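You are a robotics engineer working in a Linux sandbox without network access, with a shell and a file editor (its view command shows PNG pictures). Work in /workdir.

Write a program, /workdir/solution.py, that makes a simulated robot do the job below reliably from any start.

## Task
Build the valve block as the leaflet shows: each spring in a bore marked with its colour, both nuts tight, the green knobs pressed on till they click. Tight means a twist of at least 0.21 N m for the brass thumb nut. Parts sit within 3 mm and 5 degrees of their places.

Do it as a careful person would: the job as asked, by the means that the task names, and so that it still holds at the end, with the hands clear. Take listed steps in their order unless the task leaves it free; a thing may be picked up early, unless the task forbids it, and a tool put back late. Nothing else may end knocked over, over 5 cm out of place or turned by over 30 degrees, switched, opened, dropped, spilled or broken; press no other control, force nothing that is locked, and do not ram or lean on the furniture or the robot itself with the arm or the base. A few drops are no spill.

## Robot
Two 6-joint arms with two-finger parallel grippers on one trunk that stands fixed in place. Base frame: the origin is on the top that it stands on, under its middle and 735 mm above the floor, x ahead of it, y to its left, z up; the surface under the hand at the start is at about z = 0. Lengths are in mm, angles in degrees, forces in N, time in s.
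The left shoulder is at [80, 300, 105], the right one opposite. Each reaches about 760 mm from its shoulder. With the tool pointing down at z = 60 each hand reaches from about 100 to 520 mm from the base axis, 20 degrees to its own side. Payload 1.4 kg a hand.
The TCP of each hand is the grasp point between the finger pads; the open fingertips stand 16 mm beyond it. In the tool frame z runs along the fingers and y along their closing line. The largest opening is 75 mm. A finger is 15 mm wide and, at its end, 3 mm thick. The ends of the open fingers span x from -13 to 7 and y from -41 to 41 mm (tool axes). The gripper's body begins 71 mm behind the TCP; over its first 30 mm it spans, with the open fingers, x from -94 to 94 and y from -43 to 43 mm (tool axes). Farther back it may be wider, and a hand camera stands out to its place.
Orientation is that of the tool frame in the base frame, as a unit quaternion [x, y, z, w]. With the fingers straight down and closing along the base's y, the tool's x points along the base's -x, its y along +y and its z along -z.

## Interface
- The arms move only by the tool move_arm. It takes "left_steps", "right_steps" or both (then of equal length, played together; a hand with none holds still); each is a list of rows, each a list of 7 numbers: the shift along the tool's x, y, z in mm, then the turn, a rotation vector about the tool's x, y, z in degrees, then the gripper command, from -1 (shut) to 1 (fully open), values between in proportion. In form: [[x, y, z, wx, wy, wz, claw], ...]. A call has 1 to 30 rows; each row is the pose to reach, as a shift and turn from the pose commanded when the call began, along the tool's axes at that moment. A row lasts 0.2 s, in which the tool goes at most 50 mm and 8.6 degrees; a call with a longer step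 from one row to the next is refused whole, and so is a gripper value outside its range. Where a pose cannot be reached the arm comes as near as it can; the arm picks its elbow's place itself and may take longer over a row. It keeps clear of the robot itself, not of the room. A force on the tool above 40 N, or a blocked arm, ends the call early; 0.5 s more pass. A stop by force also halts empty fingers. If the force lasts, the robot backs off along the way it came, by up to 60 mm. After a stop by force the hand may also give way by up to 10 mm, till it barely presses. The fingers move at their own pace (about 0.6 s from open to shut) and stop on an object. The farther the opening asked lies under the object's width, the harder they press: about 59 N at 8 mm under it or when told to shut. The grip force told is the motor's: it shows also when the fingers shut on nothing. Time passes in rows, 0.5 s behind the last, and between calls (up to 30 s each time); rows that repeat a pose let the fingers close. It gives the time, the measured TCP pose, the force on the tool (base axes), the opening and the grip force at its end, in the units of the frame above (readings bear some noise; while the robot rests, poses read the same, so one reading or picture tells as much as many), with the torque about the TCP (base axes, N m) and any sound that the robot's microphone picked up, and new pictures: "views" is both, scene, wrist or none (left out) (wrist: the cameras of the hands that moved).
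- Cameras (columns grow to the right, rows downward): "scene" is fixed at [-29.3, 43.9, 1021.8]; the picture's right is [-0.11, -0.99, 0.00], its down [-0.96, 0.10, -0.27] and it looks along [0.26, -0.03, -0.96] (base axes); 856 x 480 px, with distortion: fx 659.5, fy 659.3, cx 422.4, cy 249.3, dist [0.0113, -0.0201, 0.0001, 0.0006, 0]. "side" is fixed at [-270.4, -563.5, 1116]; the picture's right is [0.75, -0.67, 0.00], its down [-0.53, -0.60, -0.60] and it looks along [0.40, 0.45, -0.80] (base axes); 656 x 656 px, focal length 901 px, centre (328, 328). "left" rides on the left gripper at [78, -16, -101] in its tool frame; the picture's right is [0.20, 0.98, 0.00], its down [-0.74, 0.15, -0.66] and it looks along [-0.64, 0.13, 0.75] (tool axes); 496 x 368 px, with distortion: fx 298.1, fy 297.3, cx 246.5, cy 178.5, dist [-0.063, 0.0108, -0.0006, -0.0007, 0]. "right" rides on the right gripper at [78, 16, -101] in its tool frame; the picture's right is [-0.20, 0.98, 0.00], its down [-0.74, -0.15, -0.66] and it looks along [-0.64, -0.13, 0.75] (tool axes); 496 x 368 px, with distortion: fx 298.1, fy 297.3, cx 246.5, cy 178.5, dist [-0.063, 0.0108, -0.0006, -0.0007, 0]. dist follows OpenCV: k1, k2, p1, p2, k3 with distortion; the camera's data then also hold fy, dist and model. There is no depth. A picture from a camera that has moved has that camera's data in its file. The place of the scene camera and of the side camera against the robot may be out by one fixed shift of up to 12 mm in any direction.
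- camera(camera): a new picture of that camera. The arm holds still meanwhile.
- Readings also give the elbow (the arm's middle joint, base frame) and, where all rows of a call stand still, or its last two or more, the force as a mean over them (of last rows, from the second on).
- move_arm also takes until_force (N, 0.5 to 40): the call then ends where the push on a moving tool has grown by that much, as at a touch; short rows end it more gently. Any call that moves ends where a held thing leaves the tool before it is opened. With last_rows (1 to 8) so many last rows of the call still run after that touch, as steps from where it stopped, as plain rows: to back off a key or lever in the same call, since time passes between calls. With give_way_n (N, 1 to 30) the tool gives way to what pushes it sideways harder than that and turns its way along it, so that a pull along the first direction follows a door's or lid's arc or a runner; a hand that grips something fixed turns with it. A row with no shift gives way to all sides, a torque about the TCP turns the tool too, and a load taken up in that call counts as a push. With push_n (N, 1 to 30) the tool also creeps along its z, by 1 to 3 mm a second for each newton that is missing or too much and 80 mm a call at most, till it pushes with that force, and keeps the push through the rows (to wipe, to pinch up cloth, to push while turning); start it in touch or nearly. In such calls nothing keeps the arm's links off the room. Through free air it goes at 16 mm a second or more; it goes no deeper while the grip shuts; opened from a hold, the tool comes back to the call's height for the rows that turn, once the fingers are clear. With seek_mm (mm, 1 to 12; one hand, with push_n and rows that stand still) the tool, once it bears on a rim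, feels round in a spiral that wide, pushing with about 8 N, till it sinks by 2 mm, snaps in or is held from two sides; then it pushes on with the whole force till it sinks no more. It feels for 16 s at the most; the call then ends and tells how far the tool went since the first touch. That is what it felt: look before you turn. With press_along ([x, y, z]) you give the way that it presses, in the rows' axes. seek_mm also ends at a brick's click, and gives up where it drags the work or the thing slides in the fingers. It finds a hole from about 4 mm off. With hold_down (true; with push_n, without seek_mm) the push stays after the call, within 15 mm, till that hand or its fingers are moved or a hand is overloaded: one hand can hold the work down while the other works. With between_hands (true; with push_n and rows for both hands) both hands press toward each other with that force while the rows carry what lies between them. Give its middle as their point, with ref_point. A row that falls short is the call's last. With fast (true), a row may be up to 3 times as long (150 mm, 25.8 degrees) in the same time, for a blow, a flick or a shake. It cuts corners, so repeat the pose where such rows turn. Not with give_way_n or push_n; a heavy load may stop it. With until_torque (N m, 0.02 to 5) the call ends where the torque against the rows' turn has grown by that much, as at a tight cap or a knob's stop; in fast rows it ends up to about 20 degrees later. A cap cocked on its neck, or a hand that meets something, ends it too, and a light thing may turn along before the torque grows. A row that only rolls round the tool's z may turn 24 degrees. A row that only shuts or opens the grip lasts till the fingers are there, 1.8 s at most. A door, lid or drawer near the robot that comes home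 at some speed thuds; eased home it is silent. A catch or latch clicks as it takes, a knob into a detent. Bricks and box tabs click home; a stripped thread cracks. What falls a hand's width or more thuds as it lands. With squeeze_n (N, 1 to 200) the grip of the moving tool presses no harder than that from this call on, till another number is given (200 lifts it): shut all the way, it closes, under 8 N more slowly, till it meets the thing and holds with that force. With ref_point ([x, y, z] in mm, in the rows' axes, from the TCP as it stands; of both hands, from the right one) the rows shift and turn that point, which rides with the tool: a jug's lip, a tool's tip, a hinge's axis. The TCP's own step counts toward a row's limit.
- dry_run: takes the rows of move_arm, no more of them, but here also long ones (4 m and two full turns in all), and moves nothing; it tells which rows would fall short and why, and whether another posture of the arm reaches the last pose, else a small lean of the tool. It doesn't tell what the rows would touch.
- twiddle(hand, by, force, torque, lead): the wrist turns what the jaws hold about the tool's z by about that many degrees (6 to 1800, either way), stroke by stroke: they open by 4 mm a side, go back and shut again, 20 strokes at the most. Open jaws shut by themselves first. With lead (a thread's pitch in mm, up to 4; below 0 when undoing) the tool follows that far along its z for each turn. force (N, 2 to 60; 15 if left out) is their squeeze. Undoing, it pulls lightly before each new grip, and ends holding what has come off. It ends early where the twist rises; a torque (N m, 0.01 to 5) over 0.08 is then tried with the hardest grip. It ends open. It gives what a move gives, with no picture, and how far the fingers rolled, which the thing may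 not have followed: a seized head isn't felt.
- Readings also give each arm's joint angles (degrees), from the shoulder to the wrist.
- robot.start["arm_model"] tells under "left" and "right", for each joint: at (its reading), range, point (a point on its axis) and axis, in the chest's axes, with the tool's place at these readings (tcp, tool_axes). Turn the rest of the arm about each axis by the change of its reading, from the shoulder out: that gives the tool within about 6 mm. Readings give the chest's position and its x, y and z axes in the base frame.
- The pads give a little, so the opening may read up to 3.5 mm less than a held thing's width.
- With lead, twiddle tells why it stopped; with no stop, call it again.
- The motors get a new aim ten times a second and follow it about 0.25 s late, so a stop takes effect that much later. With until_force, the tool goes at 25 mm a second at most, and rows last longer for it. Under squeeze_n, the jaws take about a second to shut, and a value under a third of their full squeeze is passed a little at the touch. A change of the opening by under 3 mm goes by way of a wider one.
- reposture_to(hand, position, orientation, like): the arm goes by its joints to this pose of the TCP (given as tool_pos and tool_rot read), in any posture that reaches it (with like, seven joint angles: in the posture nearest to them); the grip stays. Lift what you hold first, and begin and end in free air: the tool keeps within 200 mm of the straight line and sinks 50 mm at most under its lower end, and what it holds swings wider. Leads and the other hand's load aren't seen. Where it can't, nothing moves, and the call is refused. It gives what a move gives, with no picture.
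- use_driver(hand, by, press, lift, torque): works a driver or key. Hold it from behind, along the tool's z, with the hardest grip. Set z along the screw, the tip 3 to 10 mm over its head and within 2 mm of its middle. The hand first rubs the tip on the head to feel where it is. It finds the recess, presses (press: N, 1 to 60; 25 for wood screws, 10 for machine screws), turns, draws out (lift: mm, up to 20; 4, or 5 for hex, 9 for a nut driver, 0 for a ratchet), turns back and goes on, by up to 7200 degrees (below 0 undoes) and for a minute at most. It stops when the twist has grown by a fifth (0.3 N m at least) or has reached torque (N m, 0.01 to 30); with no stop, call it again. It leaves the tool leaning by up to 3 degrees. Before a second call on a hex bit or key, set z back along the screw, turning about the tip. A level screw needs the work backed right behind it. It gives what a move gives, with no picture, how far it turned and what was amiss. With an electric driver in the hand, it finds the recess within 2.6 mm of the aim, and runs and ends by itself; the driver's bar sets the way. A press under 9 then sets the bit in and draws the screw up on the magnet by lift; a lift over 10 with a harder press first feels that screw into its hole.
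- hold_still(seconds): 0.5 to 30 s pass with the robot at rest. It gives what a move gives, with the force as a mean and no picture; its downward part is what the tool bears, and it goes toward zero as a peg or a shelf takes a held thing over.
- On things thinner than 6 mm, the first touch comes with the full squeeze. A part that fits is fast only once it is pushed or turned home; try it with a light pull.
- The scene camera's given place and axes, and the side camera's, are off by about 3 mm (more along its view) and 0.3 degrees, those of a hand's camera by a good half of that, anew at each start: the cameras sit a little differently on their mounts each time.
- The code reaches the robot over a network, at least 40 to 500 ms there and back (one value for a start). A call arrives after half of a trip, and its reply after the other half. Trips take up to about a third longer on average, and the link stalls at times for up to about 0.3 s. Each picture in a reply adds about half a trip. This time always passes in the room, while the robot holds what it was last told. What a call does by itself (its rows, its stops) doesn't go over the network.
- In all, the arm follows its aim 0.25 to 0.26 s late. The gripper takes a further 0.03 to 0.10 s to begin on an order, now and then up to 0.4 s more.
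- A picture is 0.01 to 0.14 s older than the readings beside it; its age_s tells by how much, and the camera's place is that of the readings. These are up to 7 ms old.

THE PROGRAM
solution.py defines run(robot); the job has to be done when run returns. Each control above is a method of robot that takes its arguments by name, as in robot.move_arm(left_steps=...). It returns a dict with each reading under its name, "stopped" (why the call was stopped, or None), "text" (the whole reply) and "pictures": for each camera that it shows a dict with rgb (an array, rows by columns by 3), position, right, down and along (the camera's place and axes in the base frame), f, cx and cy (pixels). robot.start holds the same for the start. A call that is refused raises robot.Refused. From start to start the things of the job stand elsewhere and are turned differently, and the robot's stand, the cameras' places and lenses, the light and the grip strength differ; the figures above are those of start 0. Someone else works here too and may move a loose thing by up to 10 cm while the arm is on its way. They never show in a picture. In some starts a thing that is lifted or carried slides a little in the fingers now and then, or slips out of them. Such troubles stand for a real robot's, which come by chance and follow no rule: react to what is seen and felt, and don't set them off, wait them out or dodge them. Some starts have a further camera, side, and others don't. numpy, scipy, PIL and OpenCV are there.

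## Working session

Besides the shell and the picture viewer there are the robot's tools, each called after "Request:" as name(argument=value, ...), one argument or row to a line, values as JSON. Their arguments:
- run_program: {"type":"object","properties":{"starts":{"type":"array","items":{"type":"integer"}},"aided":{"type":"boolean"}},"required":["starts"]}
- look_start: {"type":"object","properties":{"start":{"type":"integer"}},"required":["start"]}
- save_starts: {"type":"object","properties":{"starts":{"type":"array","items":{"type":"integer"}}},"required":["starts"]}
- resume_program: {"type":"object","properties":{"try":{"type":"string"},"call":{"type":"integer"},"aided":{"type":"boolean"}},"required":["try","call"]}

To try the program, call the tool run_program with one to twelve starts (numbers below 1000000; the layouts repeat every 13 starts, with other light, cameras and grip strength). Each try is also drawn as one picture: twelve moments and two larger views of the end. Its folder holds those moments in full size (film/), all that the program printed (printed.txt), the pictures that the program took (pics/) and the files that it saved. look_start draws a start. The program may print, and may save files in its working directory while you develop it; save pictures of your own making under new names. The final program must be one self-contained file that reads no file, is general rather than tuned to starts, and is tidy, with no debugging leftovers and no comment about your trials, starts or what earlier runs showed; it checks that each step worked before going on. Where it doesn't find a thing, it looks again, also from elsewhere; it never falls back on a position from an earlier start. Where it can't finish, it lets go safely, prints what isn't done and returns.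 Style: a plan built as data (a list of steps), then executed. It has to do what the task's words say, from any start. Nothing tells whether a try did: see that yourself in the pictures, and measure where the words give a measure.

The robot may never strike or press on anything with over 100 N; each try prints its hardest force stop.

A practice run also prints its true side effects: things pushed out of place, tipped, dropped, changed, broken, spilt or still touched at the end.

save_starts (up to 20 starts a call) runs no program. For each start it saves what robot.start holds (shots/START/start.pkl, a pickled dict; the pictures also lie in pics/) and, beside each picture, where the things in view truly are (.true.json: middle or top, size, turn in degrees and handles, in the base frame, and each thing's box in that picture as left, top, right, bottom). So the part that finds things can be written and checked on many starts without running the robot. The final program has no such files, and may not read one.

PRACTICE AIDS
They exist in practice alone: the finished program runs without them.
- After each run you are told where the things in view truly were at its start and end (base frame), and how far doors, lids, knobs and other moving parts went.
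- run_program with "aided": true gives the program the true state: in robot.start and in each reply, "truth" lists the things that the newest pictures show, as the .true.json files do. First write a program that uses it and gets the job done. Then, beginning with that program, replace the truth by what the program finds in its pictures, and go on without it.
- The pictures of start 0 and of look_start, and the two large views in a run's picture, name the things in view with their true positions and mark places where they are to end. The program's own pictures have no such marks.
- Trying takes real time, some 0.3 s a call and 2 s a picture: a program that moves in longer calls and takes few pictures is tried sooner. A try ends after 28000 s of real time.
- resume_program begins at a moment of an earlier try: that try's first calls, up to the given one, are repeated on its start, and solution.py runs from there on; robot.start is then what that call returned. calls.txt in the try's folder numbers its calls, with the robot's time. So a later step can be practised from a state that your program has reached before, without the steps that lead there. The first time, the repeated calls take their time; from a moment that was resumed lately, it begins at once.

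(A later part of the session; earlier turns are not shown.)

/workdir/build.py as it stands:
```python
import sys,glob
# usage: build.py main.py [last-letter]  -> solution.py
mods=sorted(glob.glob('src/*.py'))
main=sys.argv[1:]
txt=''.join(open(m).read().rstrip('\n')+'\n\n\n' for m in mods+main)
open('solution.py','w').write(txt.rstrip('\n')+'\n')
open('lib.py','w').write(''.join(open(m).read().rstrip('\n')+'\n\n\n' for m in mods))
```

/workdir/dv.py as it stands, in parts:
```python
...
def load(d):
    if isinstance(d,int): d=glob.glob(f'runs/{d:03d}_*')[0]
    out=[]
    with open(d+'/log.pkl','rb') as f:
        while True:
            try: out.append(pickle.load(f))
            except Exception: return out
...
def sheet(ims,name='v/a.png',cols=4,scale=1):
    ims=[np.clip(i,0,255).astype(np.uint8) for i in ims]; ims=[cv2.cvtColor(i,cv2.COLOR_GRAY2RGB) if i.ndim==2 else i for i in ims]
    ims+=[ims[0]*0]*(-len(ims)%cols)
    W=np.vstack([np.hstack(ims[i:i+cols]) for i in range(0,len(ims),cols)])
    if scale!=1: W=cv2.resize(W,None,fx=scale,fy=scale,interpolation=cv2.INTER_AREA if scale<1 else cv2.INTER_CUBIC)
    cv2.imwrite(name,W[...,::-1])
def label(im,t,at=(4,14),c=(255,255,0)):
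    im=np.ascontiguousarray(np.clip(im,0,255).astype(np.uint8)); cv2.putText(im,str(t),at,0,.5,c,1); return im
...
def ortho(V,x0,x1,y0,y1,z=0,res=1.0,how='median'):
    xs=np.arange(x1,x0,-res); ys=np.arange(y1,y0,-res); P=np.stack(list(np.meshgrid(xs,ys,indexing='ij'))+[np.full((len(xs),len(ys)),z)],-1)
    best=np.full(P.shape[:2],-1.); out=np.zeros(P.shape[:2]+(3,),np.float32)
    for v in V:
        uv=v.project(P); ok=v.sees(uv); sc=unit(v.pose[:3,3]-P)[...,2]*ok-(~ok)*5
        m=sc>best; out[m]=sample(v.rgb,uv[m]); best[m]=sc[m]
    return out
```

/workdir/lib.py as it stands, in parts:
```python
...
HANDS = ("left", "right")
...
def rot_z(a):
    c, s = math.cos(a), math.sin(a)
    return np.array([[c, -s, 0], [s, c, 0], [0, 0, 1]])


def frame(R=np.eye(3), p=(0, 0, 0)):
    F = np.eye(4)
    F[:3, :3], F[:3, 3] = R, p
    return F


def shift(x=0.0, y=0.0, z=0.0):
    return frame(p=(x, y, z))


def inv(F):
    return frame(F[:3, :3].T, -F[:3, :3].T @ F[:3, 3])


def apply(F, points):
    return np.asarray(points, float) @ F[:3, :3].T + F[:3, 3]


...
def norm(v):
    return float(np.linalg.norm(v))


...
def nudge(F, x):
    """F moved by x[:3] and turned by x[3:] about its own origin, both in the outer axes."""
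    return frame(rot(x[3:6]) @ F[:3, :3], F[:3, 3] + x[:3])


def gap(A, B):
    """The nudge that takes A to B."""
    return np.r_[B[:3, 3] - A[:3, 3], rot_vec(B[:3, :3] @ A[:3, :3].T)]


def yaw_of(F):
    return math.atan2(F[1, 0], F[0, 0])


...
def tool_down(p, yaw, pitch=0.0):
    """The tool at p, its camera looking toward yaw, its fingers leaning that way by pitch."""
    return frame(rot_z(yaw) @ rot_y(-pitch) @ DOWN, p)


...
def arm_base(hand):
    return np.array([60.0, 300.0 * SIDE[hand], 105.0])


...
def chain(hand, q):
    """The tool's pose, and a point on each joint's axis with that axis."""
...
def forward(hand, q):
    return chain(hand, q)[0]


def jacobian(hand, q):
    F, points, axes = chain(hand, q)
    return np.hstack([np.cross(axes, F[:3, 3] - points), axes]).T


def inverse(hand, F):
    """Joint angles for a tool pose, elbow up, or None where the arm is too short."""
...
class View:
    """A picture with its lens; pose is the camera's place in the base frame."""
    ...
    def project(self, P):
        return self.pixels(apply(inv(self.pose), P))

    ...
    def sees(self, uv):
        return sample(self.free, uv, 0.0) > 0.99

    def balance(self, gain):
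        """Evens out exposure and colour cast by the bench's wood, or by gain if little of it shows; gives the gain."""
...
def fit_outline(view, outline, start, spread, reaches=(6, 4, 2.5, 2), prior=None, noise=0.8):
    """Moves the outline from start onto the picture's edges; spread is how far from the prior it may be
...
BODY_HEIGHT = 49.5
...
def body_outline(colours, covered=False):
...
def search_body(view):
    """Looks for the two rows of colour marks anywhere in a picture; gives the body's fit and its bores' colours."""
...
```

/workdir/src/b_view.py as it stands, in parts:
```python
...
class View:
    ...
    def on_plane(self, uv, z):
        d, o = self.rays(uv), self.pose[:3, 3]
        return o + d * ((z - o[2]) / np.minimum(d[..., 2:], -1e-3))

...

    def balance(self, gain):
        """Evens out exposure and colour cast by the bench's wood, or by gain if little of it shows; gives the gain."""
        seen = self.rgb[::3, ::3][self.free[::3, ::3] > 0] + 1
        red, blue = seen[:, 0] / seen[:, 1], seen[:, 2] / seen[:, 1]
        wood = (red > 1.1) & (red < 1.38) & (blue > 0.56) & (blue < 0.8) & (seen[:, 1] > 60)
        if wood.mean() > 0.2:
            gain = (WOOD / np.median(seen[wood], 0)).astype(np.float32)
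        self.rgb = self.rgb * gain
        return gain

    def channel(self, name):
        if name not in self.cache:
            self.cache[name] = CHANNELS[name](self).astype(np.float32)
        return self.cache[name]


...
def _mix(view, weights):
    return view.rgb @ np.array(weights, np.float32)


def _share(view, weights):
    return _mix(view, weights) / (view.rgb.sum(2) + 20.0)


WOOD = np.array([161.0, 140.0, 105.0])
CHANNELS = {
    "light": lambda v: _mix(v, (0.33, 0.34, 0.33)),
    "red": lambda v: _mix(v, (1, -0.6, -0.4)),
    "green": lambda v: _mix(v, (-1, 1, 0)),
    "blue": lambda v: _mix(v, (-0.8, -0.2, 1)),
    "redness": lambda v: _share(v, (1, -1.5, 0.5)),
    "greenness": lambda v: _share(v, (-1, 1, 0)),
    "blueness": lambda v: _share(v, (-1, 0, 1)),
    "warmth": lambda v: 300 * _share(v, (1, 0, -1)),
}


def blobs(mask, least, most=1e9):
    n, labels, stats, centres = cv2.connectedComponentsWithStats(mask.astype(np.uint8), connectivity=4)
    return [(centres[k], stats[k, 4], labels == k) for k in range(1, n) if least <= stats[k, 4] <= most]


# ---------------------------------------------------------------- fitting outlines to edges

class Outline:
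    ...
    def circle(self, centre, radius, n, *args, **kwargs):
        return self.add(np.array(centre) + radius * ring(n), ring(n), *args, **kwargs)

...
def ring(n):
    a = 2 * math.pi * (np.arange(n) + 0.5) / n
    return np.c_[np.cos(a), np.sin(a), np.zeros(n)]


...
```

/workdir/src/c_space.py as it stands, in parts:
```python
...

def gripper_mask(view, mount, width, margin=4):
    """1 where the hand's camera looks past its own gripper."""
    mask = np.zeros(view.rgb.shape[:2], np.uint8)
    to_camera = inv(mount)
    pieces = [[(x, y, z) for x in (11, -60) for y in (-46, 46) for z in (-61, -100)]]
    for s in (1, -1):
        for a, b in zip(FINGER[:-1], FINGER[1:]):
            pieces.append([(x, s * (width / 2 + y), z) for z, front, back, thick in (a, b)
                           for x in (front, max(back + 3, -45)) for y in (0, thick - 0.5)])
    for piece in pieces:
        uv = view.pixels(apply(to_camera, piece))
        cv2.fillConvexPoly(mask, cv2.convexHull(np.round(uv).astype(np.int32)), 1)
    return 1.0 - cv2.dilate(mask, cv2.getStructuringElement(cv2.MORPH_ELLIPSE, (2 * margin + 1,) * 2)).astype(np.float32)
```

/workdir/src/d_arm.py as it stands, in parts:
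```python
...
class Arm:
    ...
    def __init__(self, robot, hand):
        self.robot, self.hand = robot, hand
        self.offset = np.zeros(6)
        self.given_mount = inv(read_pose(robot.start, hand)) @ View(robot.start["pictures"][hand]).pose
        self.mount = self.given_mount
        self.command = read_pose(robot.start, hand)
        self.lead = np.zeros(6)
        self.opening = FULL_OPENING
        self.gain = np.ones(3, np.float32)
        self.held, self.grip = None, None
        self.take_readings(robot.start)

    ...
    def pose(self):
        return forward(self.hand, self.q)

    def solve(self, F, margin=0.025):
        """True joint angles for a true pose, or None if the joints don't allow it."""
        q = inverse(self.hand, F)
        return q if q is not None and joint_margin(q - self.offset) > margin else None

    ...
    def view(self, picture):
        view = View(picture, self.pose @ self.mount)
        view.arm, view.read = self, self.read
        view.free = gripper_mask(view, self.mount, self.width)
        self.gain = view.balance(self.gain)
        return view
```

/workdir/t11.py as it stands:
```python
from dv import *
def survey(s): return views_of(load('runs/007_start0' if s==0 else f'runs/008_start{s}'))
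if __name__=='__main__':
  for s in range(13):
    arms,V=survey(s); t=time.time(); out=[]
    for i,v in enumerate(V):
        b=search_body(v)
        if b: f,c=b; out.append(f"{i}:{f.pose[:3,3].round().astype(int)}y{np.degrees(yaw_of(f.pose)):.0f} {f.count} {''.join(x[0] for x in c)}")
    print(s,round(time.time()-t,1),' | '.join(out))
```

```bash
cd /workdir
python3 - <<'E'
s=open('src/d_arm.py').read()
s=s.replace("        self.offset = np.zeros(6)\n","        self.offset, self.base = np.zeros(6), np.zeros(3)\n")
s=s.replace('''        return forward(self.hand, self.q)

    def solve(self, F, margin=0.025):
        """True joint angles for a true pose, or None if the joints don't allow it."""
        q = inverse(self.hand, F)
''','''        return self.pose_at(self.q)

    def pose_at(self, q):
        return shift(*self.base) @ forward(self.hand, q)

    def solve(self, F, margin=0.025):
        """True joint angles for a true pose, or None if the joints don't allow it."""
        q = inverse(self.hand, shift(*-self.base) @ F)
''')
open('src/d_arm.py','w').write(s)
E
cat > src/f_calibrate.py <<'E'
# ---------------------------------------------------------------- calibrating the arms on what they see

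JOINT_PLAY = np.radians([0.1, 0.06, 0.06, 0.08, 0.08, 0.25])
ARM_DOUBT = np.r_[np.radians([1.2, 1, 1.2, 4, 2, 4]), 4, 5, 4, 1.5, 1.5, 1.5, np.radians([0.25, 0.25, 0.25])]


class Sighting:
    """A thing that stands level, as fitted in one picture; kept in the camera's frame."""

    def __init__(self, view, thing, fit):
        R = np.kron(np.eye(2), view.pose[:3, :3])
        self.view, self.thing, self.seen = view, thing, inv(view.pose) @ fit.pose
        self.doubt = np.linalg.inv(R.T @ fit.info @ R + np.diag([1e-4] * 3 + [0.1] * 3))


def arm_effects(arm, read, point):
    """How a thing at point seems to move with the joints' offsets, the arm's place and the camera's mount."""
    F, points, axes = chain(arm.hand, read + arm.offset)
    R, point = F[:3, :3].T, point - arm.base
    return np.vstack([np.hstack([np.cross(axes, point - points), axes]), np.eye(3, 6), np.hstack([R, 0 * R]),
                      np.hstack([np.cross(R, point - apply(F, arm.mount[:3, 3])), R])]).T


def replace_view(view):
    view.pose = view.arm.pose_at(view.read + view.arm.offset) @ view.arm.mount


def arm_prior(arm):
    """Readings are about right in place, though not in angle, where the hand hangs straight ahead of its shoulder."""
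    A = np.eye(15)
    A[6:9, :6] = jacobian(arm.hand, inverse(arm.hand, tool_down(arm_base(arm.hand) + (320, 0, 0), 0.0)))[:3]
    W = A.T * ARM_DOUBT ** -2.0 @ A
    return W, -W @ np.r_[arm.offset, arm.base, gap(arm.given_mount, arm.mount)]


def calibrate(arms, sightings):
    """Adjusts the arms' errors and the things' places until all sightings agree."""
    things = list(dict.fromkeys(s.thing for s in sightings))
    size = 30 + 3 * len(things)
    for turn in range(10):
        H, g = 1e-5 * np.eye(size), np.zeros(size)
        for k, arm in enumerate(arms.values()):
            own = slice(15 * k, 15 * k + 15)
            H[own, own], g[own] = arm_prior(arm)
        for s in sightings:
            replace_view(s.view)
            seen, R = s.view.pose @ s.seen, np.kron(np.eye(2), s.view.pose[:3, :3])
            effects = arm_effects(s.view.arm, s.view.read, seen[:3, 3])
            W = np.linalg.inv(R @ s.doubt @ R.T + effects[:, :6] * JOINT_PLAY ** 2 @ effects[:, :6].T
                              + np.diag([0.05] * 3 + [1e-6] * 3))
            miss, J = gap(seen, s.thing.pose), np.zeros((6, size))
            k, n = 15 * list(arms).index(s.view.arm.hand), 30 + 3 * things.index(s.thing)
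            J[:, k:k + 15], J[[0, 1, 5], [n, n + 1, n + 2]] = effects, -1
            if turn > 3:
                W = W / (1 + miss @ W @ miss / 12)
            H, g = H + J.T @ W @ J, g + J.T @ W @ miss
        x = np.linalg.solve(H, g)
        for arm, change in zip(arms.values(), x[:30].reshape(2, 15)):
            arm.offset, arm.base, arm.mount = arm.offset + change[:6], arm.base + change[6:9], nudge(arm.mount, change[9:])
        for thing, change in zip(things, x[30:].reshape(-1, 3)):
            thing.pose = nudge(thing.pose, np.r_[change[:2], 0, 0, 0, change[2]])
E
python3 build.py && cat > t12.py <<'E'
from t11 import *
import json
def truth(s): return json.load(open(glob.glob(f'shots/{s}/pics/*scene*.true.json')[0]))['things']
class T: pass
def calibrated(s,verbose=False):
    arms,V=survey(s); S=[];B=T()
    for i,v in enumerate(V):
        b=search_body(v)
        if b:
            f,c=b
            if f.pose[1,0]<0: f.pose=f.pose@frame(rot_z(np.pi)); c=c[::-1]
            S.append(Sighting(v,B,f)); B.pose=frame(rot_z(yaw_of(f.pose)),(*f.pose[:2,3],BODY_HEIGHT))
    calibrate(arms,S)
    for it in range(2):
        S=[]
        for v in V:
            replace_view(v); f=fit_outline(v,body_outline(c),B.pose,(8,8,8,.03,.03,.03))
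            if f.count>50 and f.share>.6: S.append(Sighting(v,B,f))
        calibrate(arms,S)
    for v in V: replace_view(v)
    B=B.pose
    if verbose:
        e=np.array([gap(B,x.view.pose@x.seen) for x in S])*[1,1,1,57,57,57]
        print(s,len(S),B[:2,3],round(np.degrees(yaw_of(B)),1),'res',e.std(0),*[f'{np.degrees(a.offset).round(1)}{a.base.round()}' for a in arms.values()])
    return arms,V,B,c
if __name__=='__main__':
  ims=[]
  for s in range(13):
    arms,V,B,c=calibrated(s,True)
    if s%2==0:
      for t in [t for t in truth(s) if 'liner' in t['name']][:2]:
        x,y,_=t['centre']; vs=[v for v in V if v.sees(v.project(np.array([x,y,44.])))]
        row=[ortho([v],x-30,x+30,y-30,y+30,44,.6) for v in vs[:12]]; ims+=row+[np.zeros((100,100,3))]*(12-len(row))
  sheet(ims,cols=12)
E
python3 t12.py
```

```text
0 15 [209.05  49.43] 89.9 res [0.49 0.7  1.36 0.25 0.45 0.23] [ 0.6  0.5 -0.3  2.5 -1.1 -1.1][10.  1. -1.] [-0.   0.4 -1.4  0.2 -1.  -2.3][-6. -0. -3.]
1 11 [ 259.81 -100.27] 89.8 res [0.6  0.57 0.78 0.25 0.52 0.22] [ 0.1 -0.1 -0.6  1.1  0.8  1.4][ 2.  1. -4.] [-0.6  0.6 -0.6  1.8  1.3 -1. ][ 6. -3. -3.]
2 13 [260.04  -2.04] 89.8 res [1.46 1.53 1.78 0.48 0.71 0.28] [ 0.8 -0.5 -0.7 -7.  -0.8  3.3][-32.   4.  -6.] [-0.7  0.  -1.4  0.9  0.6  1.2][-2. -1. -5.]
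3 10 [259.17 -99.57] 89.9 res [0.81 0.45 1.31 0.27 0.71 0.15] [ 0.2  0.2 -0.3  0.4 -1.   2.1][ 1.  4. -5.] [-0.1  0.5 -0.8 -0.2 -0.6  0.9][-5.  2. -1.]
4 14 [260.95   0.6 ] 90.0 res [0.63 0.73 0.96 0.34 0.65 0.19] [ 0.2  0.4 -1.5  2.2  0.7 -1.3][ 2. -1. -6.] [-0.4  0.1 -1.  -2.7 -0.1 -0.8][-16.  -2.  -5.]
5 10 [ 260.58 -199.4 ] 90.9 res [0.72 0.75 1.28 0.2  0.38 0.22] [-0.9 -0.2 -0.1  0.4  1.3 -0.5][-0.  1. -2.] [-0.3  0.6 -0.9  3.4  2.5 -3.3][12. -8. -5.]
6 12 [259.   -99.32] 90.1 res [0.81 0.81 0.94 0.26 0.35 0.25] [ 0.5 -0.1 -0.2  1.3 -0.5  2.3][ 4.  1. -2.] [-0.7  0.7 -1.3  3.   1.8  2. ][ 7. -1. -5.]
7 16 [258.74 -48.7 ] 90.1 res [0.81 0.91 1.17 0.29 0.53 0.22] [ 0.3  0.  -1.3  2.3 -0.4 -1.5][ 4. -1. -7.] [-0.3  0.3 -0.2  4.1  0.  -0.8][16. -0. -8.]
8 14 [259.46  -1.  ] 89.8 res [0.42 0.59 1.01 0.33 0.65 0.17] [-0.1 -0.  -1.3  0.8  1.7  0.1][-3. -3. -7.] [-0.1  0.3 -0.8  2.4 -0.4  0.9][ 7.  1. -6.]
9 14 [259.03  -0.36] 90.1 res [0.61 0.48 1.   0.34 0.62 0.2 ] [ 0.2  0.4 -1.1  1.6  0.4 -2.4][ 2. -3. -3.] [-0.7 -0.  -0.7  1.9  0.6  4.3][ 6.  4. -8.]
10 5 [261.02 299.02] 89.7 res [0.68 0.75 0.77 0.13 0.32 0.24] [ 0.   0.5 -0.1  2.3  0.1 -1.4][ 9. -1. -3.] [0. 0. 0. 0. 0. 0.][0. 0. 0.]
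11 11 [260.46  97.92] 89.9 res [0.67 0.6  0.89 0.16 0.56 0.13] [-0.2  0.7 -0.7  0.3  2.7 -1.1][-2. -7.  1.] [ 0.3 -0.2 -0.3  0.5 -1.5 -3.1][ 1. -1. -7.]
12 5 [263.79 398.13] 88.9 res [0.26 0.6  1.41 0.24 0.41 0.11] [ 0.   1.  -0.5 -3.7  0.7  5.9][-18.   2.   2.] [0. 0. 0. 0. 0. 0.][0. 0. 0.]
```

View /workdir/v/a.png

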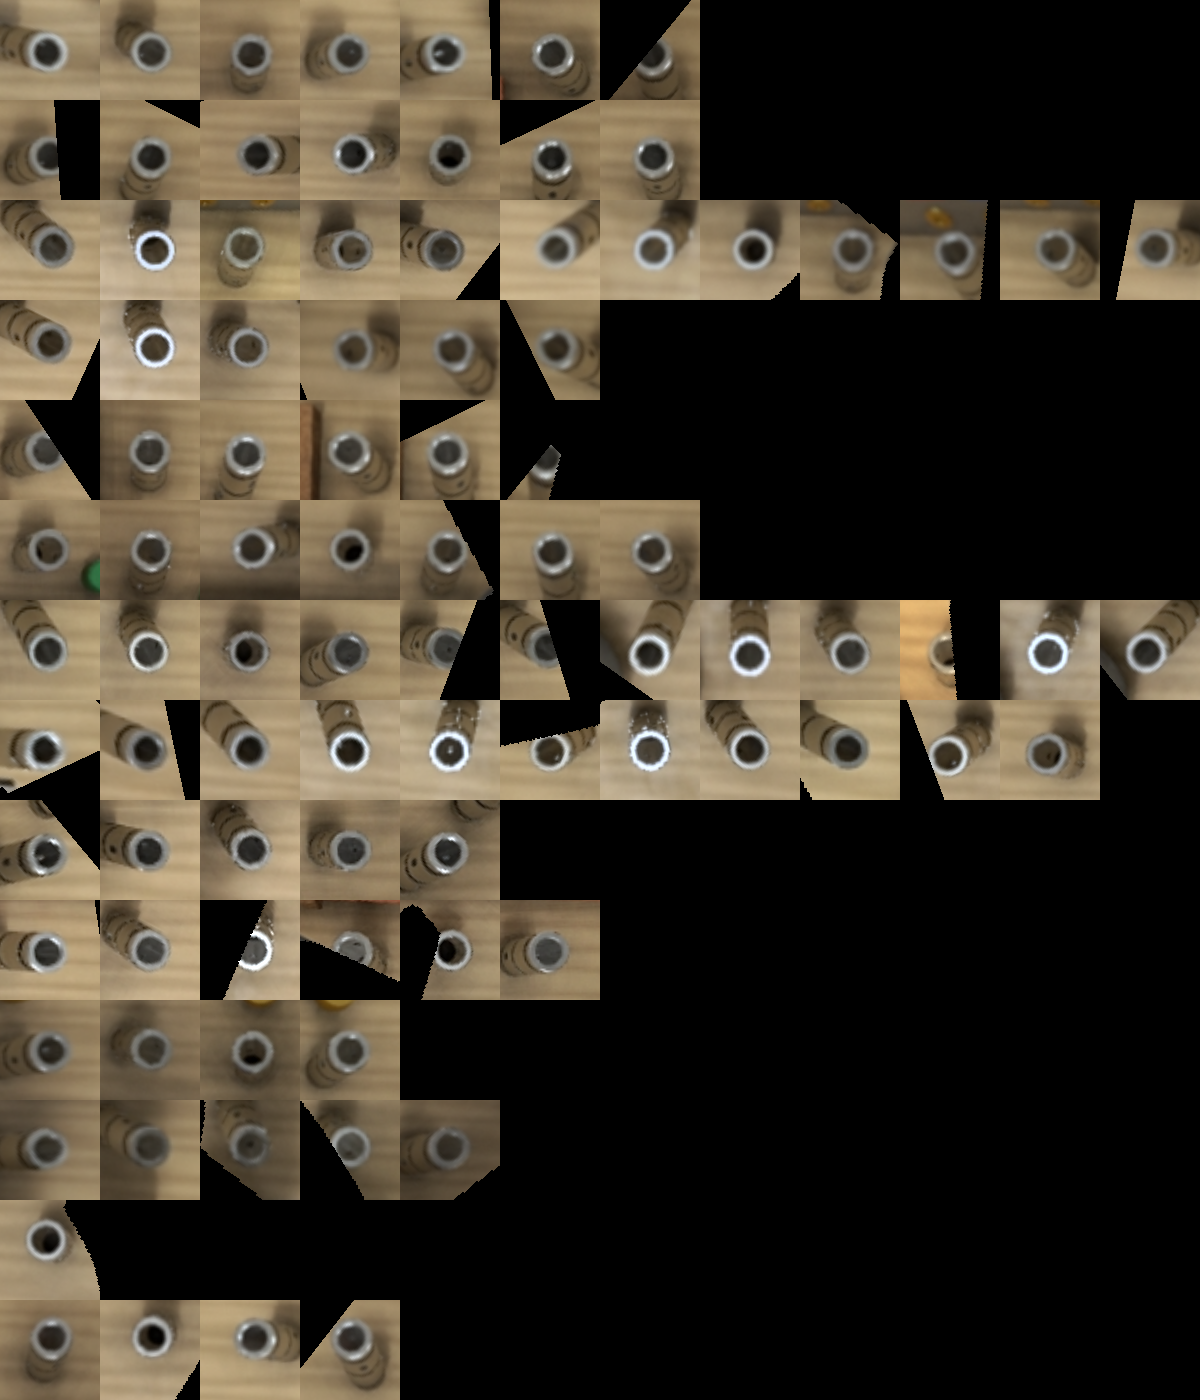

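```bash
cd /workdir && cat > t16.py <<'E'
from t11 import *
for s in (0,2,5,6,7,9,12):
    arms,V=survey(s); L=load('runs/007_start0' if s==0 else f'runs/008_start{s}')
    for h in HANDS:
        o=[]
        for v in V:
            if v.arm.hand!=h: continue
            raw=np.asarray(L[v.n][2]['pictures'][h]['rgb'],float); g=raw[300:365,160:340].reshape(-1,3); g=g[g[:,1]>np.median(g[:,1])].mean(0)
            p=raw[v.free>0]+1; r=p[:,0]/p[:,1]; b=p[:,2]/p[:,1]; m=(r>1.12)&(r<1.5)&(b>.45)&(b<.78)&(p[:,1]>90)
            o.append([np.median(r[m])/(g[0]/g[1]),np.median(b[m])/(g[2]/g[1]),g[1],np.median(p[m,1])/g[1]])
        o=np.array(o); print(s,h[0],np.median(o,0).round(3),o.std(0).round(3))
E
python3 t16.py
```

```text
0 l [ 1.16  0.75 65.52  2.23] [ 0.01  0.01 10.18  0.36]
0 r [ 1.16  0.76 56.11  2.52] [0.   0.01 6.13 0.2 ]
2 l [ 1.15  0.75 56.94  2.55] [ 0.01  0.01 11.1   0.37]
2 r [ 1.15  0.76 66.08  2.27] [ 0.01  0.01 13.28  0.45]
5 l [ 1.15  0.77 85.29  2.21] [ 0.01  0.01 16.07  0.35]
5 r [ 1.15  0.77 74.69  2.24] [ 0.    0.01 12.19  0.31]
6 l [ 1.17  0.75 54.38  2.48] [0.01 0.01 9.82 0.36]
6 r [ 1.15  0.76 56.45  2.29] [0.01 0.01 8.52 0.31]
7 l [ 1.15  0.76 66.78  2.26] [ 0.01  0.01 13.25  0.32]
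7 r [ 1.16  0.76 65.07  2.2 ] [ 0.01  0.01 12.48  0.35]
9 l [ 1.15  0.76 65.23  2.21] [ 0.01  0.01 10.35  0.3 ]
9 r [ 1.14  0.76 64.35  2.2 ] [0.01 0.01 9.04 0.25]
12 l [ 1.16  0.75 55.66  2.53] [0.01 0.01 8.94 0.39]
12 r [ 1.15  0.75 40.42  2.7 ] [0.01 0.01 4.74 0.23]
```

```bash
cd /workdir && python3 - <<'E'
s=open('src/b_view.py').read()
a=s.index('    def balance'); b=s.index('    def channel')
s=s[:a]+'''    def balance(self, gain):
        """Evens out the colour cast by the grey gripper and the exposure by the bench's wood; where little wood
        shows, gain is kept. Gives the gain."""
        w, h = self.size
        grey = self.rgb[int(0.82 * h):, int(0.32 * w):int(0.68 * w)].reshape(-1, 3)
        grey = grey[grey[:, 1] >= np.median(grey[:, 1])].mean(0) + 0.1
        self.rgb = self.rgb * (grey[1] / grey)
        seen = self.rgb[::3, ::3][self.free[::3, ::3] > 0] + 1
        wood = (np.abs(seen / seen[:, 1:2] - WOOD / WOOD[1]) < 0.06).all(1) & (seen[:, 1] > 60)
        if wood.mean() > 0.15:
            gain = float(WOOD[1] / np.median(seen[wood, 1]))
        self.rgb = self.rgb * gain
        return gain

'''+s[b:]
s=s.replace("WOOD = np.array([161.0, 140.0, 105.0])","WOOD = np.array([161.5, 140.0, 106.0])")
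open('src/b_view.py','w').write(s)
s=open('src/d_arm.py').read()
s=s.replace("self.gain = np.ones(3, np.float32)","self.gain = 1.0")
open('src/d_arm.py','w').write(s)
E
python3 build.py; cat > t17.py <<'E'
from t12 import *
ims=[]
for s in (0,1,4,7,8,12):
    arms,V,B,c=calibrated(s)
    ims.append(label(ortho(V,-100,640,-720,720,8,1.6),s))
sheet(ims,cols=2)
E
python3 t17.py
```

```text
(no output)
```

View /workdir/v/a.png

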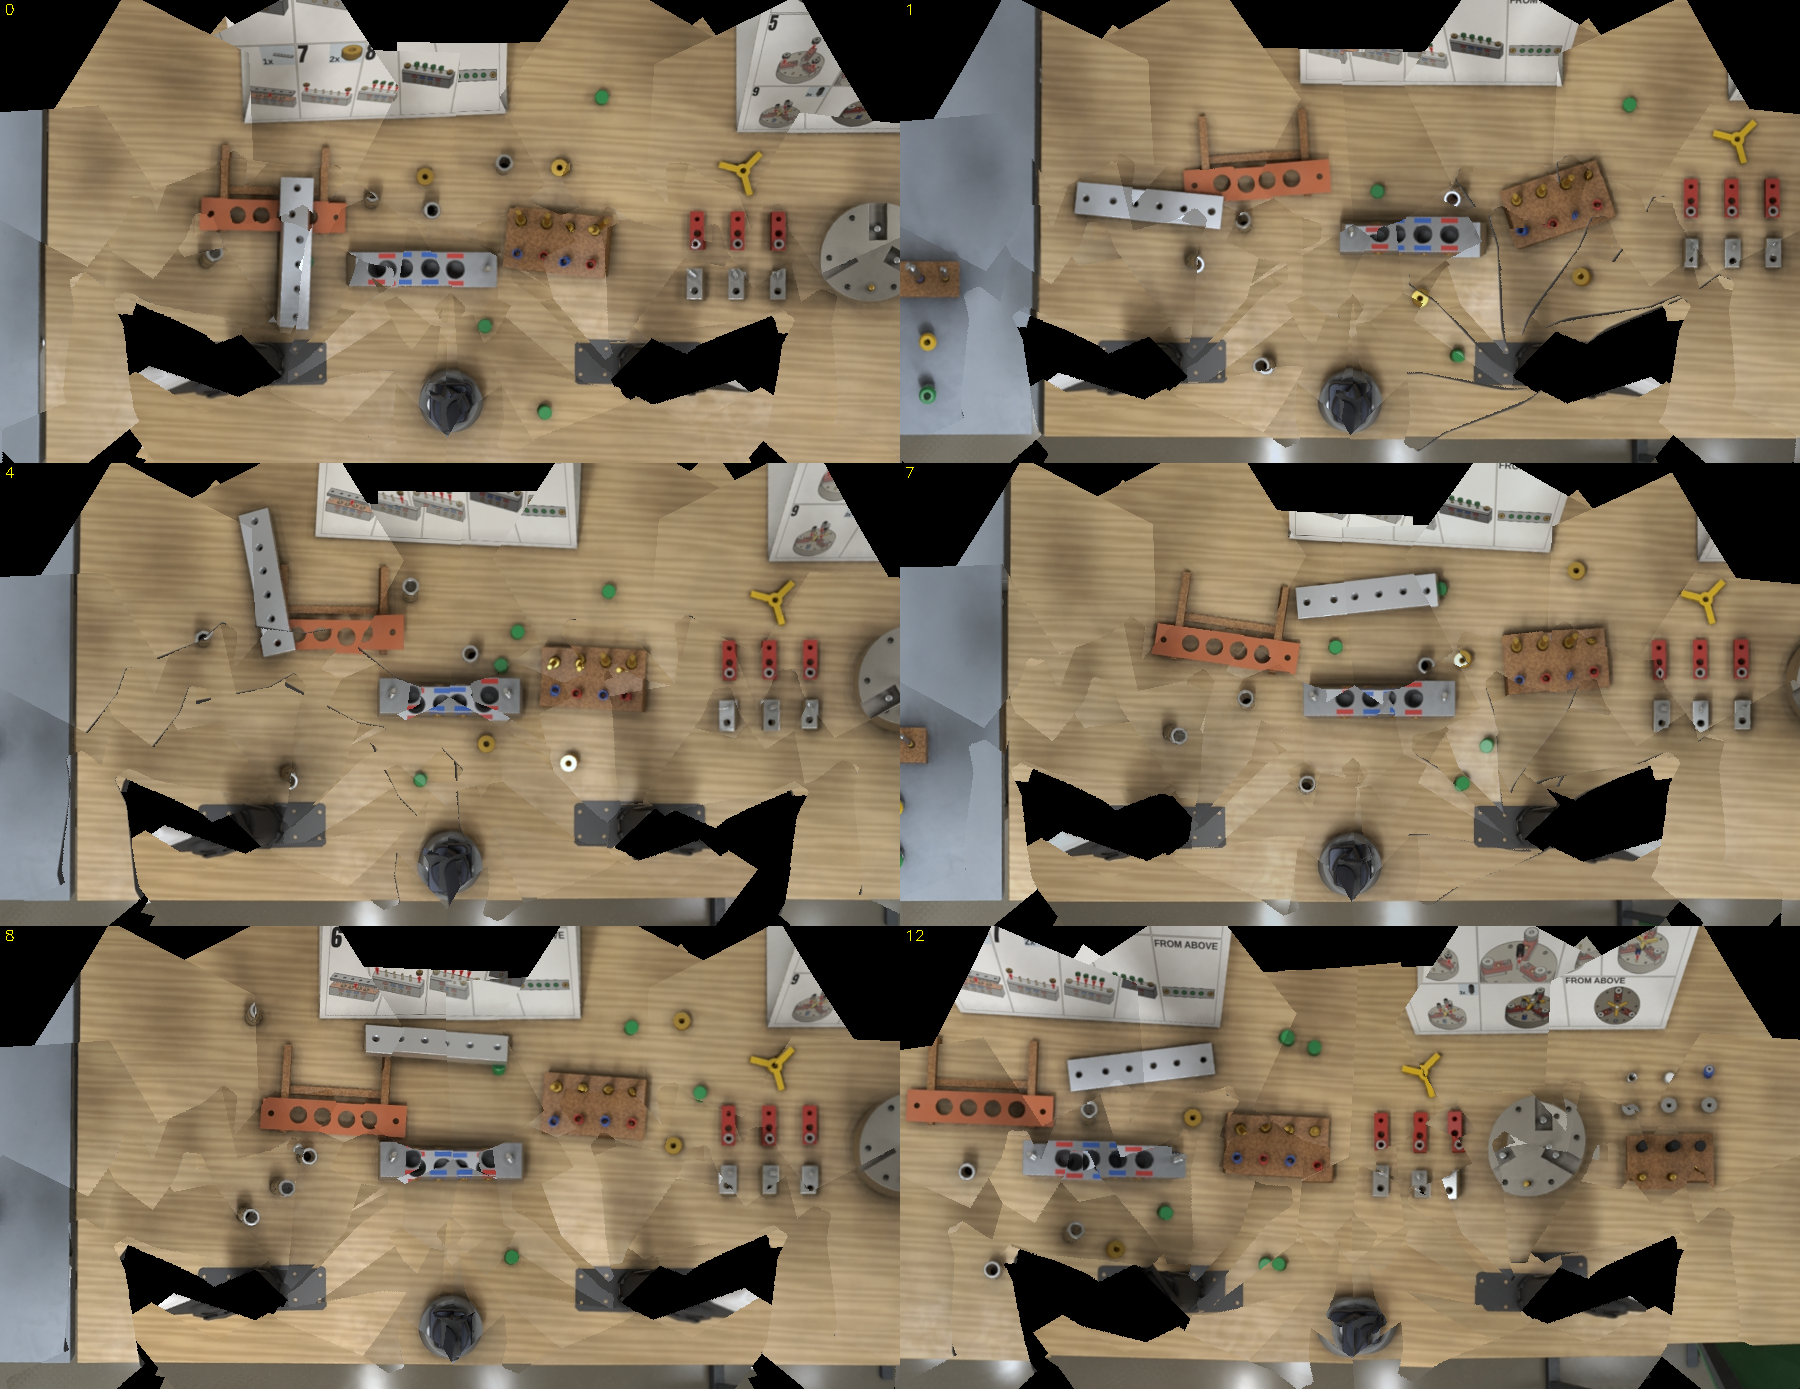

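```bash
cd /workdir && python3 - <<'E'
s=open('src/b_view.py').read()
s=s.replace('''    "warmth": lambda v: 300 * _share(v, (1, 0, -1)),
''','''    "brassness": lambda v: _share(v, (-0.25, 1.25, -1)),
    "warmth": lambda v: 300 * _share(v, (1, 0, -1)),
    "sheen": lambda v: 60 * np.log(v.rgb[..., 2] + 10),
''')
open('src/b_view.py','w').write(s)
s=open('src/c_space.py').read()
s=s.replace("margin=4):","margin=7):")
open('src/c_space.py','w').write(s)
E
cat > src/g_search.py <<'E'
# ---------------------------------------------------------------- searching the bench

class Grid:
    """Cells on the bench between two corners."""

    def __init__(self, low, high, cell):
        self.low, self.cell = np.array(low, float), cell
        self.x, self.y = (np.arange(a, b, cell) for a, b in zip(low, high))
        self.shape = (len(self.x), len(self.y))

    def points(self, z, window=(slice(None), slice(None))):
        return np.stack(np.broadcast_arrays(self.x[window[0], None], self.y[None, window[1]], float(z)), -1)

    def index(self, P):
        return tuple(np.clip(np.round((P[..., k] - self.low[k]) / self.cell), 0, self.shape[k] - 1).astype(int) for k in (0, 1))

    def window(self, view):
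        """The cells that a picture may show, no more than 55 degrees from straight below its camera."""
        w, h = view.size
        eye = view.pose[:3, 3]
        corners = view.on_plane(np.array([(0, 0), (w, 0), (0, h), (w, h), (w / 2, 0)], float), 0.0)
        corners = np.clip(np.vstack([corners, eye]), eye - 1.43 * eye[2], eye + 1.43 * eye[2])
        return tuple(slice(a, b + 1) for a, b in zip(self.index(corners.min(0)), self.index(corners.max(0))))


class Plane:
    """A picture laid onto a level plane, for taking means over rings."""

    def __init__(self, view, grid, window, z):
        self.view, self.grid, self.window, self.z = view, grid, window, z
        self.uv = view.project(grid.points(z, window)).astype(np.float32)

    def at(self, z):
        return Plane(self.view, self.grid, self.window, z)

    def lay(self, image):
        return cv2.remap(image, self.uv, None, cv2.INTER_LINEAR)

    def mean(self, channel, inner, outer, power=1):
        """The mean of a channel over a ring about each cell, of what the picture shows of that ring."""
        r = np.arange(-int(outer / self.grid.cell) - 1, int(outer / self.grid.cell) + 2) * self.grid.cell
        r = np.hypot(r[:, None], r)
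        kernel = np.clip(np.minimum(r - inner + 3 * (inner == 0), outer - r) / self.grid.cell + 0.5, 0, 1).astype(np.float32)
        seen = self.lay(self.view.free)
        total = cv2.filter2D(self.lay(self.view.channel(channel)) ** power * seen, -1, kernel)
        return total / (cv2.filter2D(seen, -1, kernel) + 1e-3)

    def scatter(self, channel, inner, outer):
        return np.sqrt(np.maximum(self.mean(channel, inner, outer, 2) - self.mean(channel, inner, outer) ** 2, 0))


def least(*terms):
    return np.clip(np.minimum.reduce(terms), 0, 1)


def liner_score(top):
    rim, warmth = top.mean("sheen", 8.5, 11), top.mean("warmth", 8.5, 11)
    return least((rim - top.mean("sheen", 0, 6)) / 25, (rim - top.mean("sheen", 14, 17)) / 12,
                 (top.mean("warmth", 14, 17) - warmth) / 22, (26 - warmth) / 10)


def knob_score(top):
    green, around = top.mean("greenness", 0, 8), top.mean("greenness", 16, 20)
    return least(green / 0.1, (green - around) / 0.15, 2 - 3 * top.scatter("greenness", 0, 8) / np.maximum(green, 1e-3))


def nut_score(top):
    brass = top.mean("brassness", 6, 10.5)
    return least((brass - top.mean("brassness", 17, 20)) / 0.12, 2 - 5 * top.scatter("brassness", 6, 10.5) / np.maximum(brass, 1e-3),
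                 2 - top.scatter("brassness", 17, 20) / 0.03)


def spring_score(top, channel, level):
    middle = top.at(top.z - 6)
    colour, around = middle.mean(channel, 0, 6), middle.mean(channel, 14, 18)
    return least((colour - level) / 0.1, (colour - around) / 0.15, 2 - middle.scatter(channel, 14, 18) / 0.05)


def spool_score(top):
    planes = [top.at(top.z - drop) for drop in (4, 20, 36)]
    return least(*[(plane.mean("brassness", 0, 3) - 0.11) / 0.08 for plane in planes],
                 (planes[0].mean("brassness", 0, 3) - planes[0].mean("brassness", 9, 13)) / 0.08)


def search(views, grid, z, score, radius):
    """Where the pictures agree that a thing's top is, on the plane z: a list of (score, x, y), best first."""
    total, count = np.zeros(grid.shape, np.float32), np.zeros(grid.shape, np.float32)
    for view in views:
        window = grid.window(view)
        if min(w.stop - w.start for w in window) < 10:
            continue
        plane = Plane(view, grid, window, z)
        seen = cv2.erode(plane.lay(view.free), np.ones((int(1.6 * radius / grid.cell) | 1,) * 2)) > 0.99
        value = score(plane) * seen
        total[window] += (0.9 * cv2.dilate(value, np.ones((int(5 / grid.cell) | 1,) * 2)) + 0.1 * value) * seen
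        count[window] += seen
    total = cv2.GaussianBlur(total / (count + 0.3), (0, 0), 1.5 / grid.cell)
    found = []
    while total.max() > 0.15 and len(found) < 12:
        i, j = np.unravel_index(total.argmax(), grid.shape)
        found.append((float(total[i, j]), grid.x[i], grid.y[j]))
        cv2.circle(total, (int(j), int(i)), int(max(1.6 * radius, 15) / grid.cell), 0, -1)
    return found
E
python3 build.py; cat > t18.py <<'E'
from t12 import *
G=Grid((-90,-720),(620,720),1.5)
K={'liner':(44,liner_score,12.5,4),'knob':(9,knob_score,11,4),'nut':(8,nut_score,13,2),'red':(38,lambda t:spring_score(t,'redness',.15),7,2),'blue':(38,lambda t:spring_score(t,'blueness',0.),7,2),'spool':(68,spool_score,7,4)}
import sys
for s in range(13):
    arms,V,B,c=calibrated(s); V=[v for v in V if np.abs(v.arm.offset).max()>0]; o=[]; t0=time.time()
    for k,(z,f,r,n) in K.items():
        if sys.argv[1:] and k not in sys.argv[1:]: continue
        F=search(V,G,z,f,r); T=[t['centre'][:2] for t in truth(s) if {'red':'spring','blue':'spring'}.get(k,k) in t['name'].split()[1]]
        d=[min([norm(np.array(t)-p[1:]) for t in T]+[99]) for p in F]
        o.append(k+' '+' '.join(f'{p[0]:.2f}'[1:]+(f'/{e:.0f}' if e<8 else f'({p[1]:.0f},{p[2]:.0f})' if (i>=n or k not in('knob','nut')) else '') for i,(p,e) in enumerate(zip(F[:n+1],d))))
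    print(s,' | '.join(o),round(time.time()-t0))
E
python3 t18.py
```

```text
0 liner .88/3 .88/3 .86/1 .85/4 .60(168,-466) | knob .98 .93 .93/5 .17/6 | nut .91 .85 .85(483,-244) | red .95/2 .90/2 .32(234,111) | blue .92/4 .87/2 .41(478,-246) | spool .77(474,-240) .71/4 .66/3 .60/3 .59/4 20
1 liner .91/2 .88/1 .87/1 .79/1 .45(214,-548) | knob .97 .96/3 .94/3 .82 .33(456,-453) | nut .94 .83 .78(468,-448) | red .93/2 .93/2 .29(280,-152) | blue .90/3 .89/6 .31(453,-456) | spool .86(98,664) .79/4 .77(420,-628) .68/4 .66/6 14
2 liner .89/3 .85/1 .76/2 .73/3 .56(214,-454) | knob .97/1 .95 .93/3 .85 .18(-72,-694) | nut .93 .92 .89(328,-46) | red .80/4 .68/2 .34(243,-62) | blue .94/4 .82/4 .50(486,-324) | spool .68/3 .60(400,-518) .56(408,-502) .51/5 .50/3 13
3 liner .91/5 .90/1 .87/4 .87/1 .43(218,-600) | knob .97 .94/4 .93 .93/3 .76(18,674) | nut .93 .92 .91(435,-18) | red .93/5 .90/3 .49(278,-150) | blue .92/4 .87/6 .56(424,-18) | spool .84(104,663) .56/2 .54(404,-609) .54/7 .49(388,-286) 15
4 liner .91/3 .91/0 .89/3 .83/1 .48(216,-456) | knob .97/1 .96 .96/1 .95 | nut .94 .90 .89(132,48) | red .90/1 .90/1 .32(288,58) | blue .90/5 .90/3 .34(430,-256) | spool .73(436,-525) .66(411,-502) .61/3 .61/3 .58/2 14
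5 liner .87/3 .79/1 .69/2 .52(84,660) .45(224,-704) | knob .96 .95/5 .94/0 .91 .62(-2,580) | nut .87 .86 .83(406,-470) | red .91/3 .89/5 .35(243,-243) | blue .89/4 .72/4 .43(348,-590) | spool .77(422,-704) .76(76,573) .74(90,580) .73(410,-693) .72/2 14
6 liner .91/2 .85/2 .75/3 .71/1 .44(214,-548) | knob .96/3 .95/3 .87 .77 .28(-3,684) | nut .87 .86 .85(390,-57) | red .90/3 .89/2 .33(280,-153) | blue .91/4 .84/4 .59(177,-412) | spool .87(93,666) .82/4 .74(422,-627) .72/5 .70/4 17
7 liner .89/3 .88/3 .85/2 .80/1 .42(219,-562) | knob .97 .96 .96/1 .65/2 .21(190,-236) | nut .84 .84 .80(468,-363) | red .92/2 .89/1 .34(243,-110) | blue .90/5 .83/4 .35(340,27) | spool .78(93,711) .72/3 .70/3 .65/2 .64/2 17
8 liner .89/2 .88/0 .86/2 .85/1 .49(214,-453) | knob .97 .94/3 .94 .94/7 | nut .92 .90 .87(111,-96) | red .94/4 .87/2 .36(285,51) | blue .94/4 .92/4 .45(471,-291) | spool .71(408,-502) .64(436,-524) .64/4 .59/4 .58/4 19
9 liner .92/2 .91/2 .89/3 .86/2 .55(339,298) | knob .96 .96/2 .95/2 .94 | nut .95 .93 .76(177,-272) | red .92/0 .92/2 .37(286,-58) | blue .93/4 .79/5 .38(178,-285) | spool .82/4 .78/2 .70/2 .69/3 .60(404,-514) 17
10 liner .91/0 .84/2 .79/4 .52(214,-138) .27(556,339) | knob .96 .95/3 .94/3 .87 | nut .92 .91 .85(402,260) | red .93/0 .90/4 .47(243,348) | blue .94/0 .81/2 .44(294,164) | spool .72/1 .68/2 .66/1 .60/2 .43(410,-10) 10
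11 liner .89/2 .84/2 .78/2 .67/2 .46(216,-422) | knob .97 .96/4 .94/4 .94 .17(-50,718) | nut .92 .91 .90(396,-106) | red .87/4 .85/2 .37(282,153) | blue .94/3 .94/4 .48(448,-30) | spool .85(408,-416) .67/4 .67(441,-27) .63/4 .56/5 17
12 liner .89/3 .88/7 .82/5 .73/6 .57(212,-168) | knob .96/3 .94/1 .91 .91 | nut .93 .88 .88(462,100) | red .93/4 .85/2 .48(243,334) | blue .94/2 .93/2 .43(435,58) | spool .69/1 .68/3 .65/2 .64/1 .56(378,-116) 8
```

```bash
cd /workdir && python3 - <<'E'
s=open('src/b_view.py').read()
a=s.index('CHANNELS = {'); b=s.index('def blobs')
s=s[:a]+'''CHANNELS = {
    "light": lambda v: _mix(v, (0.33, 0.34, 0.33)),
    "red": lambda v: _mix(v, (1, -0.6, -0.4)),
    "green": lambda v: _mix(v, (-1, 1, 0)),
    "blue": lambda v: _mix(v, (-0.8, -0.2, 1)),
    "redness": lambda v: _share(v, (1, -1.5, 0.5)),
    "greenness": lambda v: _share(v, (-1, 1, 0)),
    "blueness": lambda v: np.minimum(_share(v, (-1, 0, 1)), _share(v, (0, -1.5, 1.5))),
    "brassness": lambda v: _share(v, (-0.25, 1.25, -1)) - 2 * np.maximum(_share(v, (-1, 1, 0)), 0),
    "warmth": lambda v: 300 * _share(v, (1, 0, -1)),
    "sheen": lambda v: 60 * np.log(v.rgb[..., 2] + 10),
    "wood": lambda v: _tinted(v, (1.09, 1.22), (0.68, 0.82), (35, 235)),
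    "cork": lambda v: _tinted(v, (1.27, 1.62), (0.5, 0.76), (25, 200)),
    "orange": lambda v: _tinted(v, (1.62, 2.3), (0.55, 0.82), (30, 160)),
    "steel": lambda v: _tinted(v, (0.9, 1.07), (0.88, 1.15), (85, 500)),
}


'''+s[b:]
s=s.replace('''WOOD = np''','''def _tinted(view, red, blue, green):
    """1 where the ratios of red and of blue to green, and green itself, lie within these bounds."""
    r, g, b = cv2.split(cv2.GaussianBlur(view.rgb, (0, 0), 1.0))
    return (r > red[0] * g) & (r < red[1] * g) & (b > blue[0] * g) & (b < blue[1] * g) & (g > green[0]) & (g < green[1])


WOOD = np''')
s=s.replace("self.rgb = self.rgb * (grey[1] / grey)","self.rgb = self.rgb * (grey[1] / grey).astype(np.float32)")
open('src/b_view.py','w').write(s)
E
python3 build.py; cat > t19.py <<'E'
from t12 import *
G=Grid((-100,-760),(660,760),3)
ims=[]
for s in (0,1,5,7,8,10):
    arms,V,B,c=calibrated(s); V=[v for v in V if np.abs(v.arm.offset).max()>0]
    M={}
    for ch,z in (('wood',0),('cork',16),('orange',16),('steel',16)):
        t=np.zeros(G.shape);n=t.copy()
        for v in V:
            w=G.window(v); p=Plane(v,G,w,z); f=p.lay(v.free); t[w]+=p.lay(v.channel(ch))*f; n[w]+=f
        M[ch]=t/(n+1e-3); M[ch+'any']=t>.7
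    im=M['woodany'][...,None]*np.array([0,90,0])+M['cork'][...,None]*np.array([255,160,0])+M['orange'][...,None]*np.array([255,0,0])+M['steel'][...,None]*np.array([100,150,255])+(n==0)[...,None]*np.array([60,0,60])
    ims.append(label(im[::-1,::-1],s))
    print(s,[t['centre'] for t in truth(s) if 'liner' in t['name']])
sheet(ims,cols=2,scale=1.5)
E
python3 t19.py
```

```text
0 [[322.0, 127.0, 22.0], [376.0, -85.0, 22.0], [226.0, 389.0, 22.0], [307.0, 34.0, 22.0]]
1 [[281.0, 170.0, 22.0], [329.0, -170.0, 22.0], [58.0, 131.0, 22.0], [221.0, 251.0, 22.0]]
5 [[173.0, -152.0, 22.0], [404.0, -118.0, 22.0], [188.0, -38.0, 22.0], [247.0, 139.0, 22.0]]
7 [[123.0, 69.0, 22.0], [319.0, -119.0, 22.0], [260.0, 163.0, 22.0], [209.0, 287.0, 22.0]]
8 [[223.0, 276.0, 22.0], [272.0, 231.0, 22.0], [180.0, 328.0, 22.0], [495.0, 317.0, 22.0]]
10 [[351.0, 266.0, 22.0], [160.0, 299.0, 22.0], [250.0, 669.0, 22.0], [525.0, 592.0, 22.0]]
```

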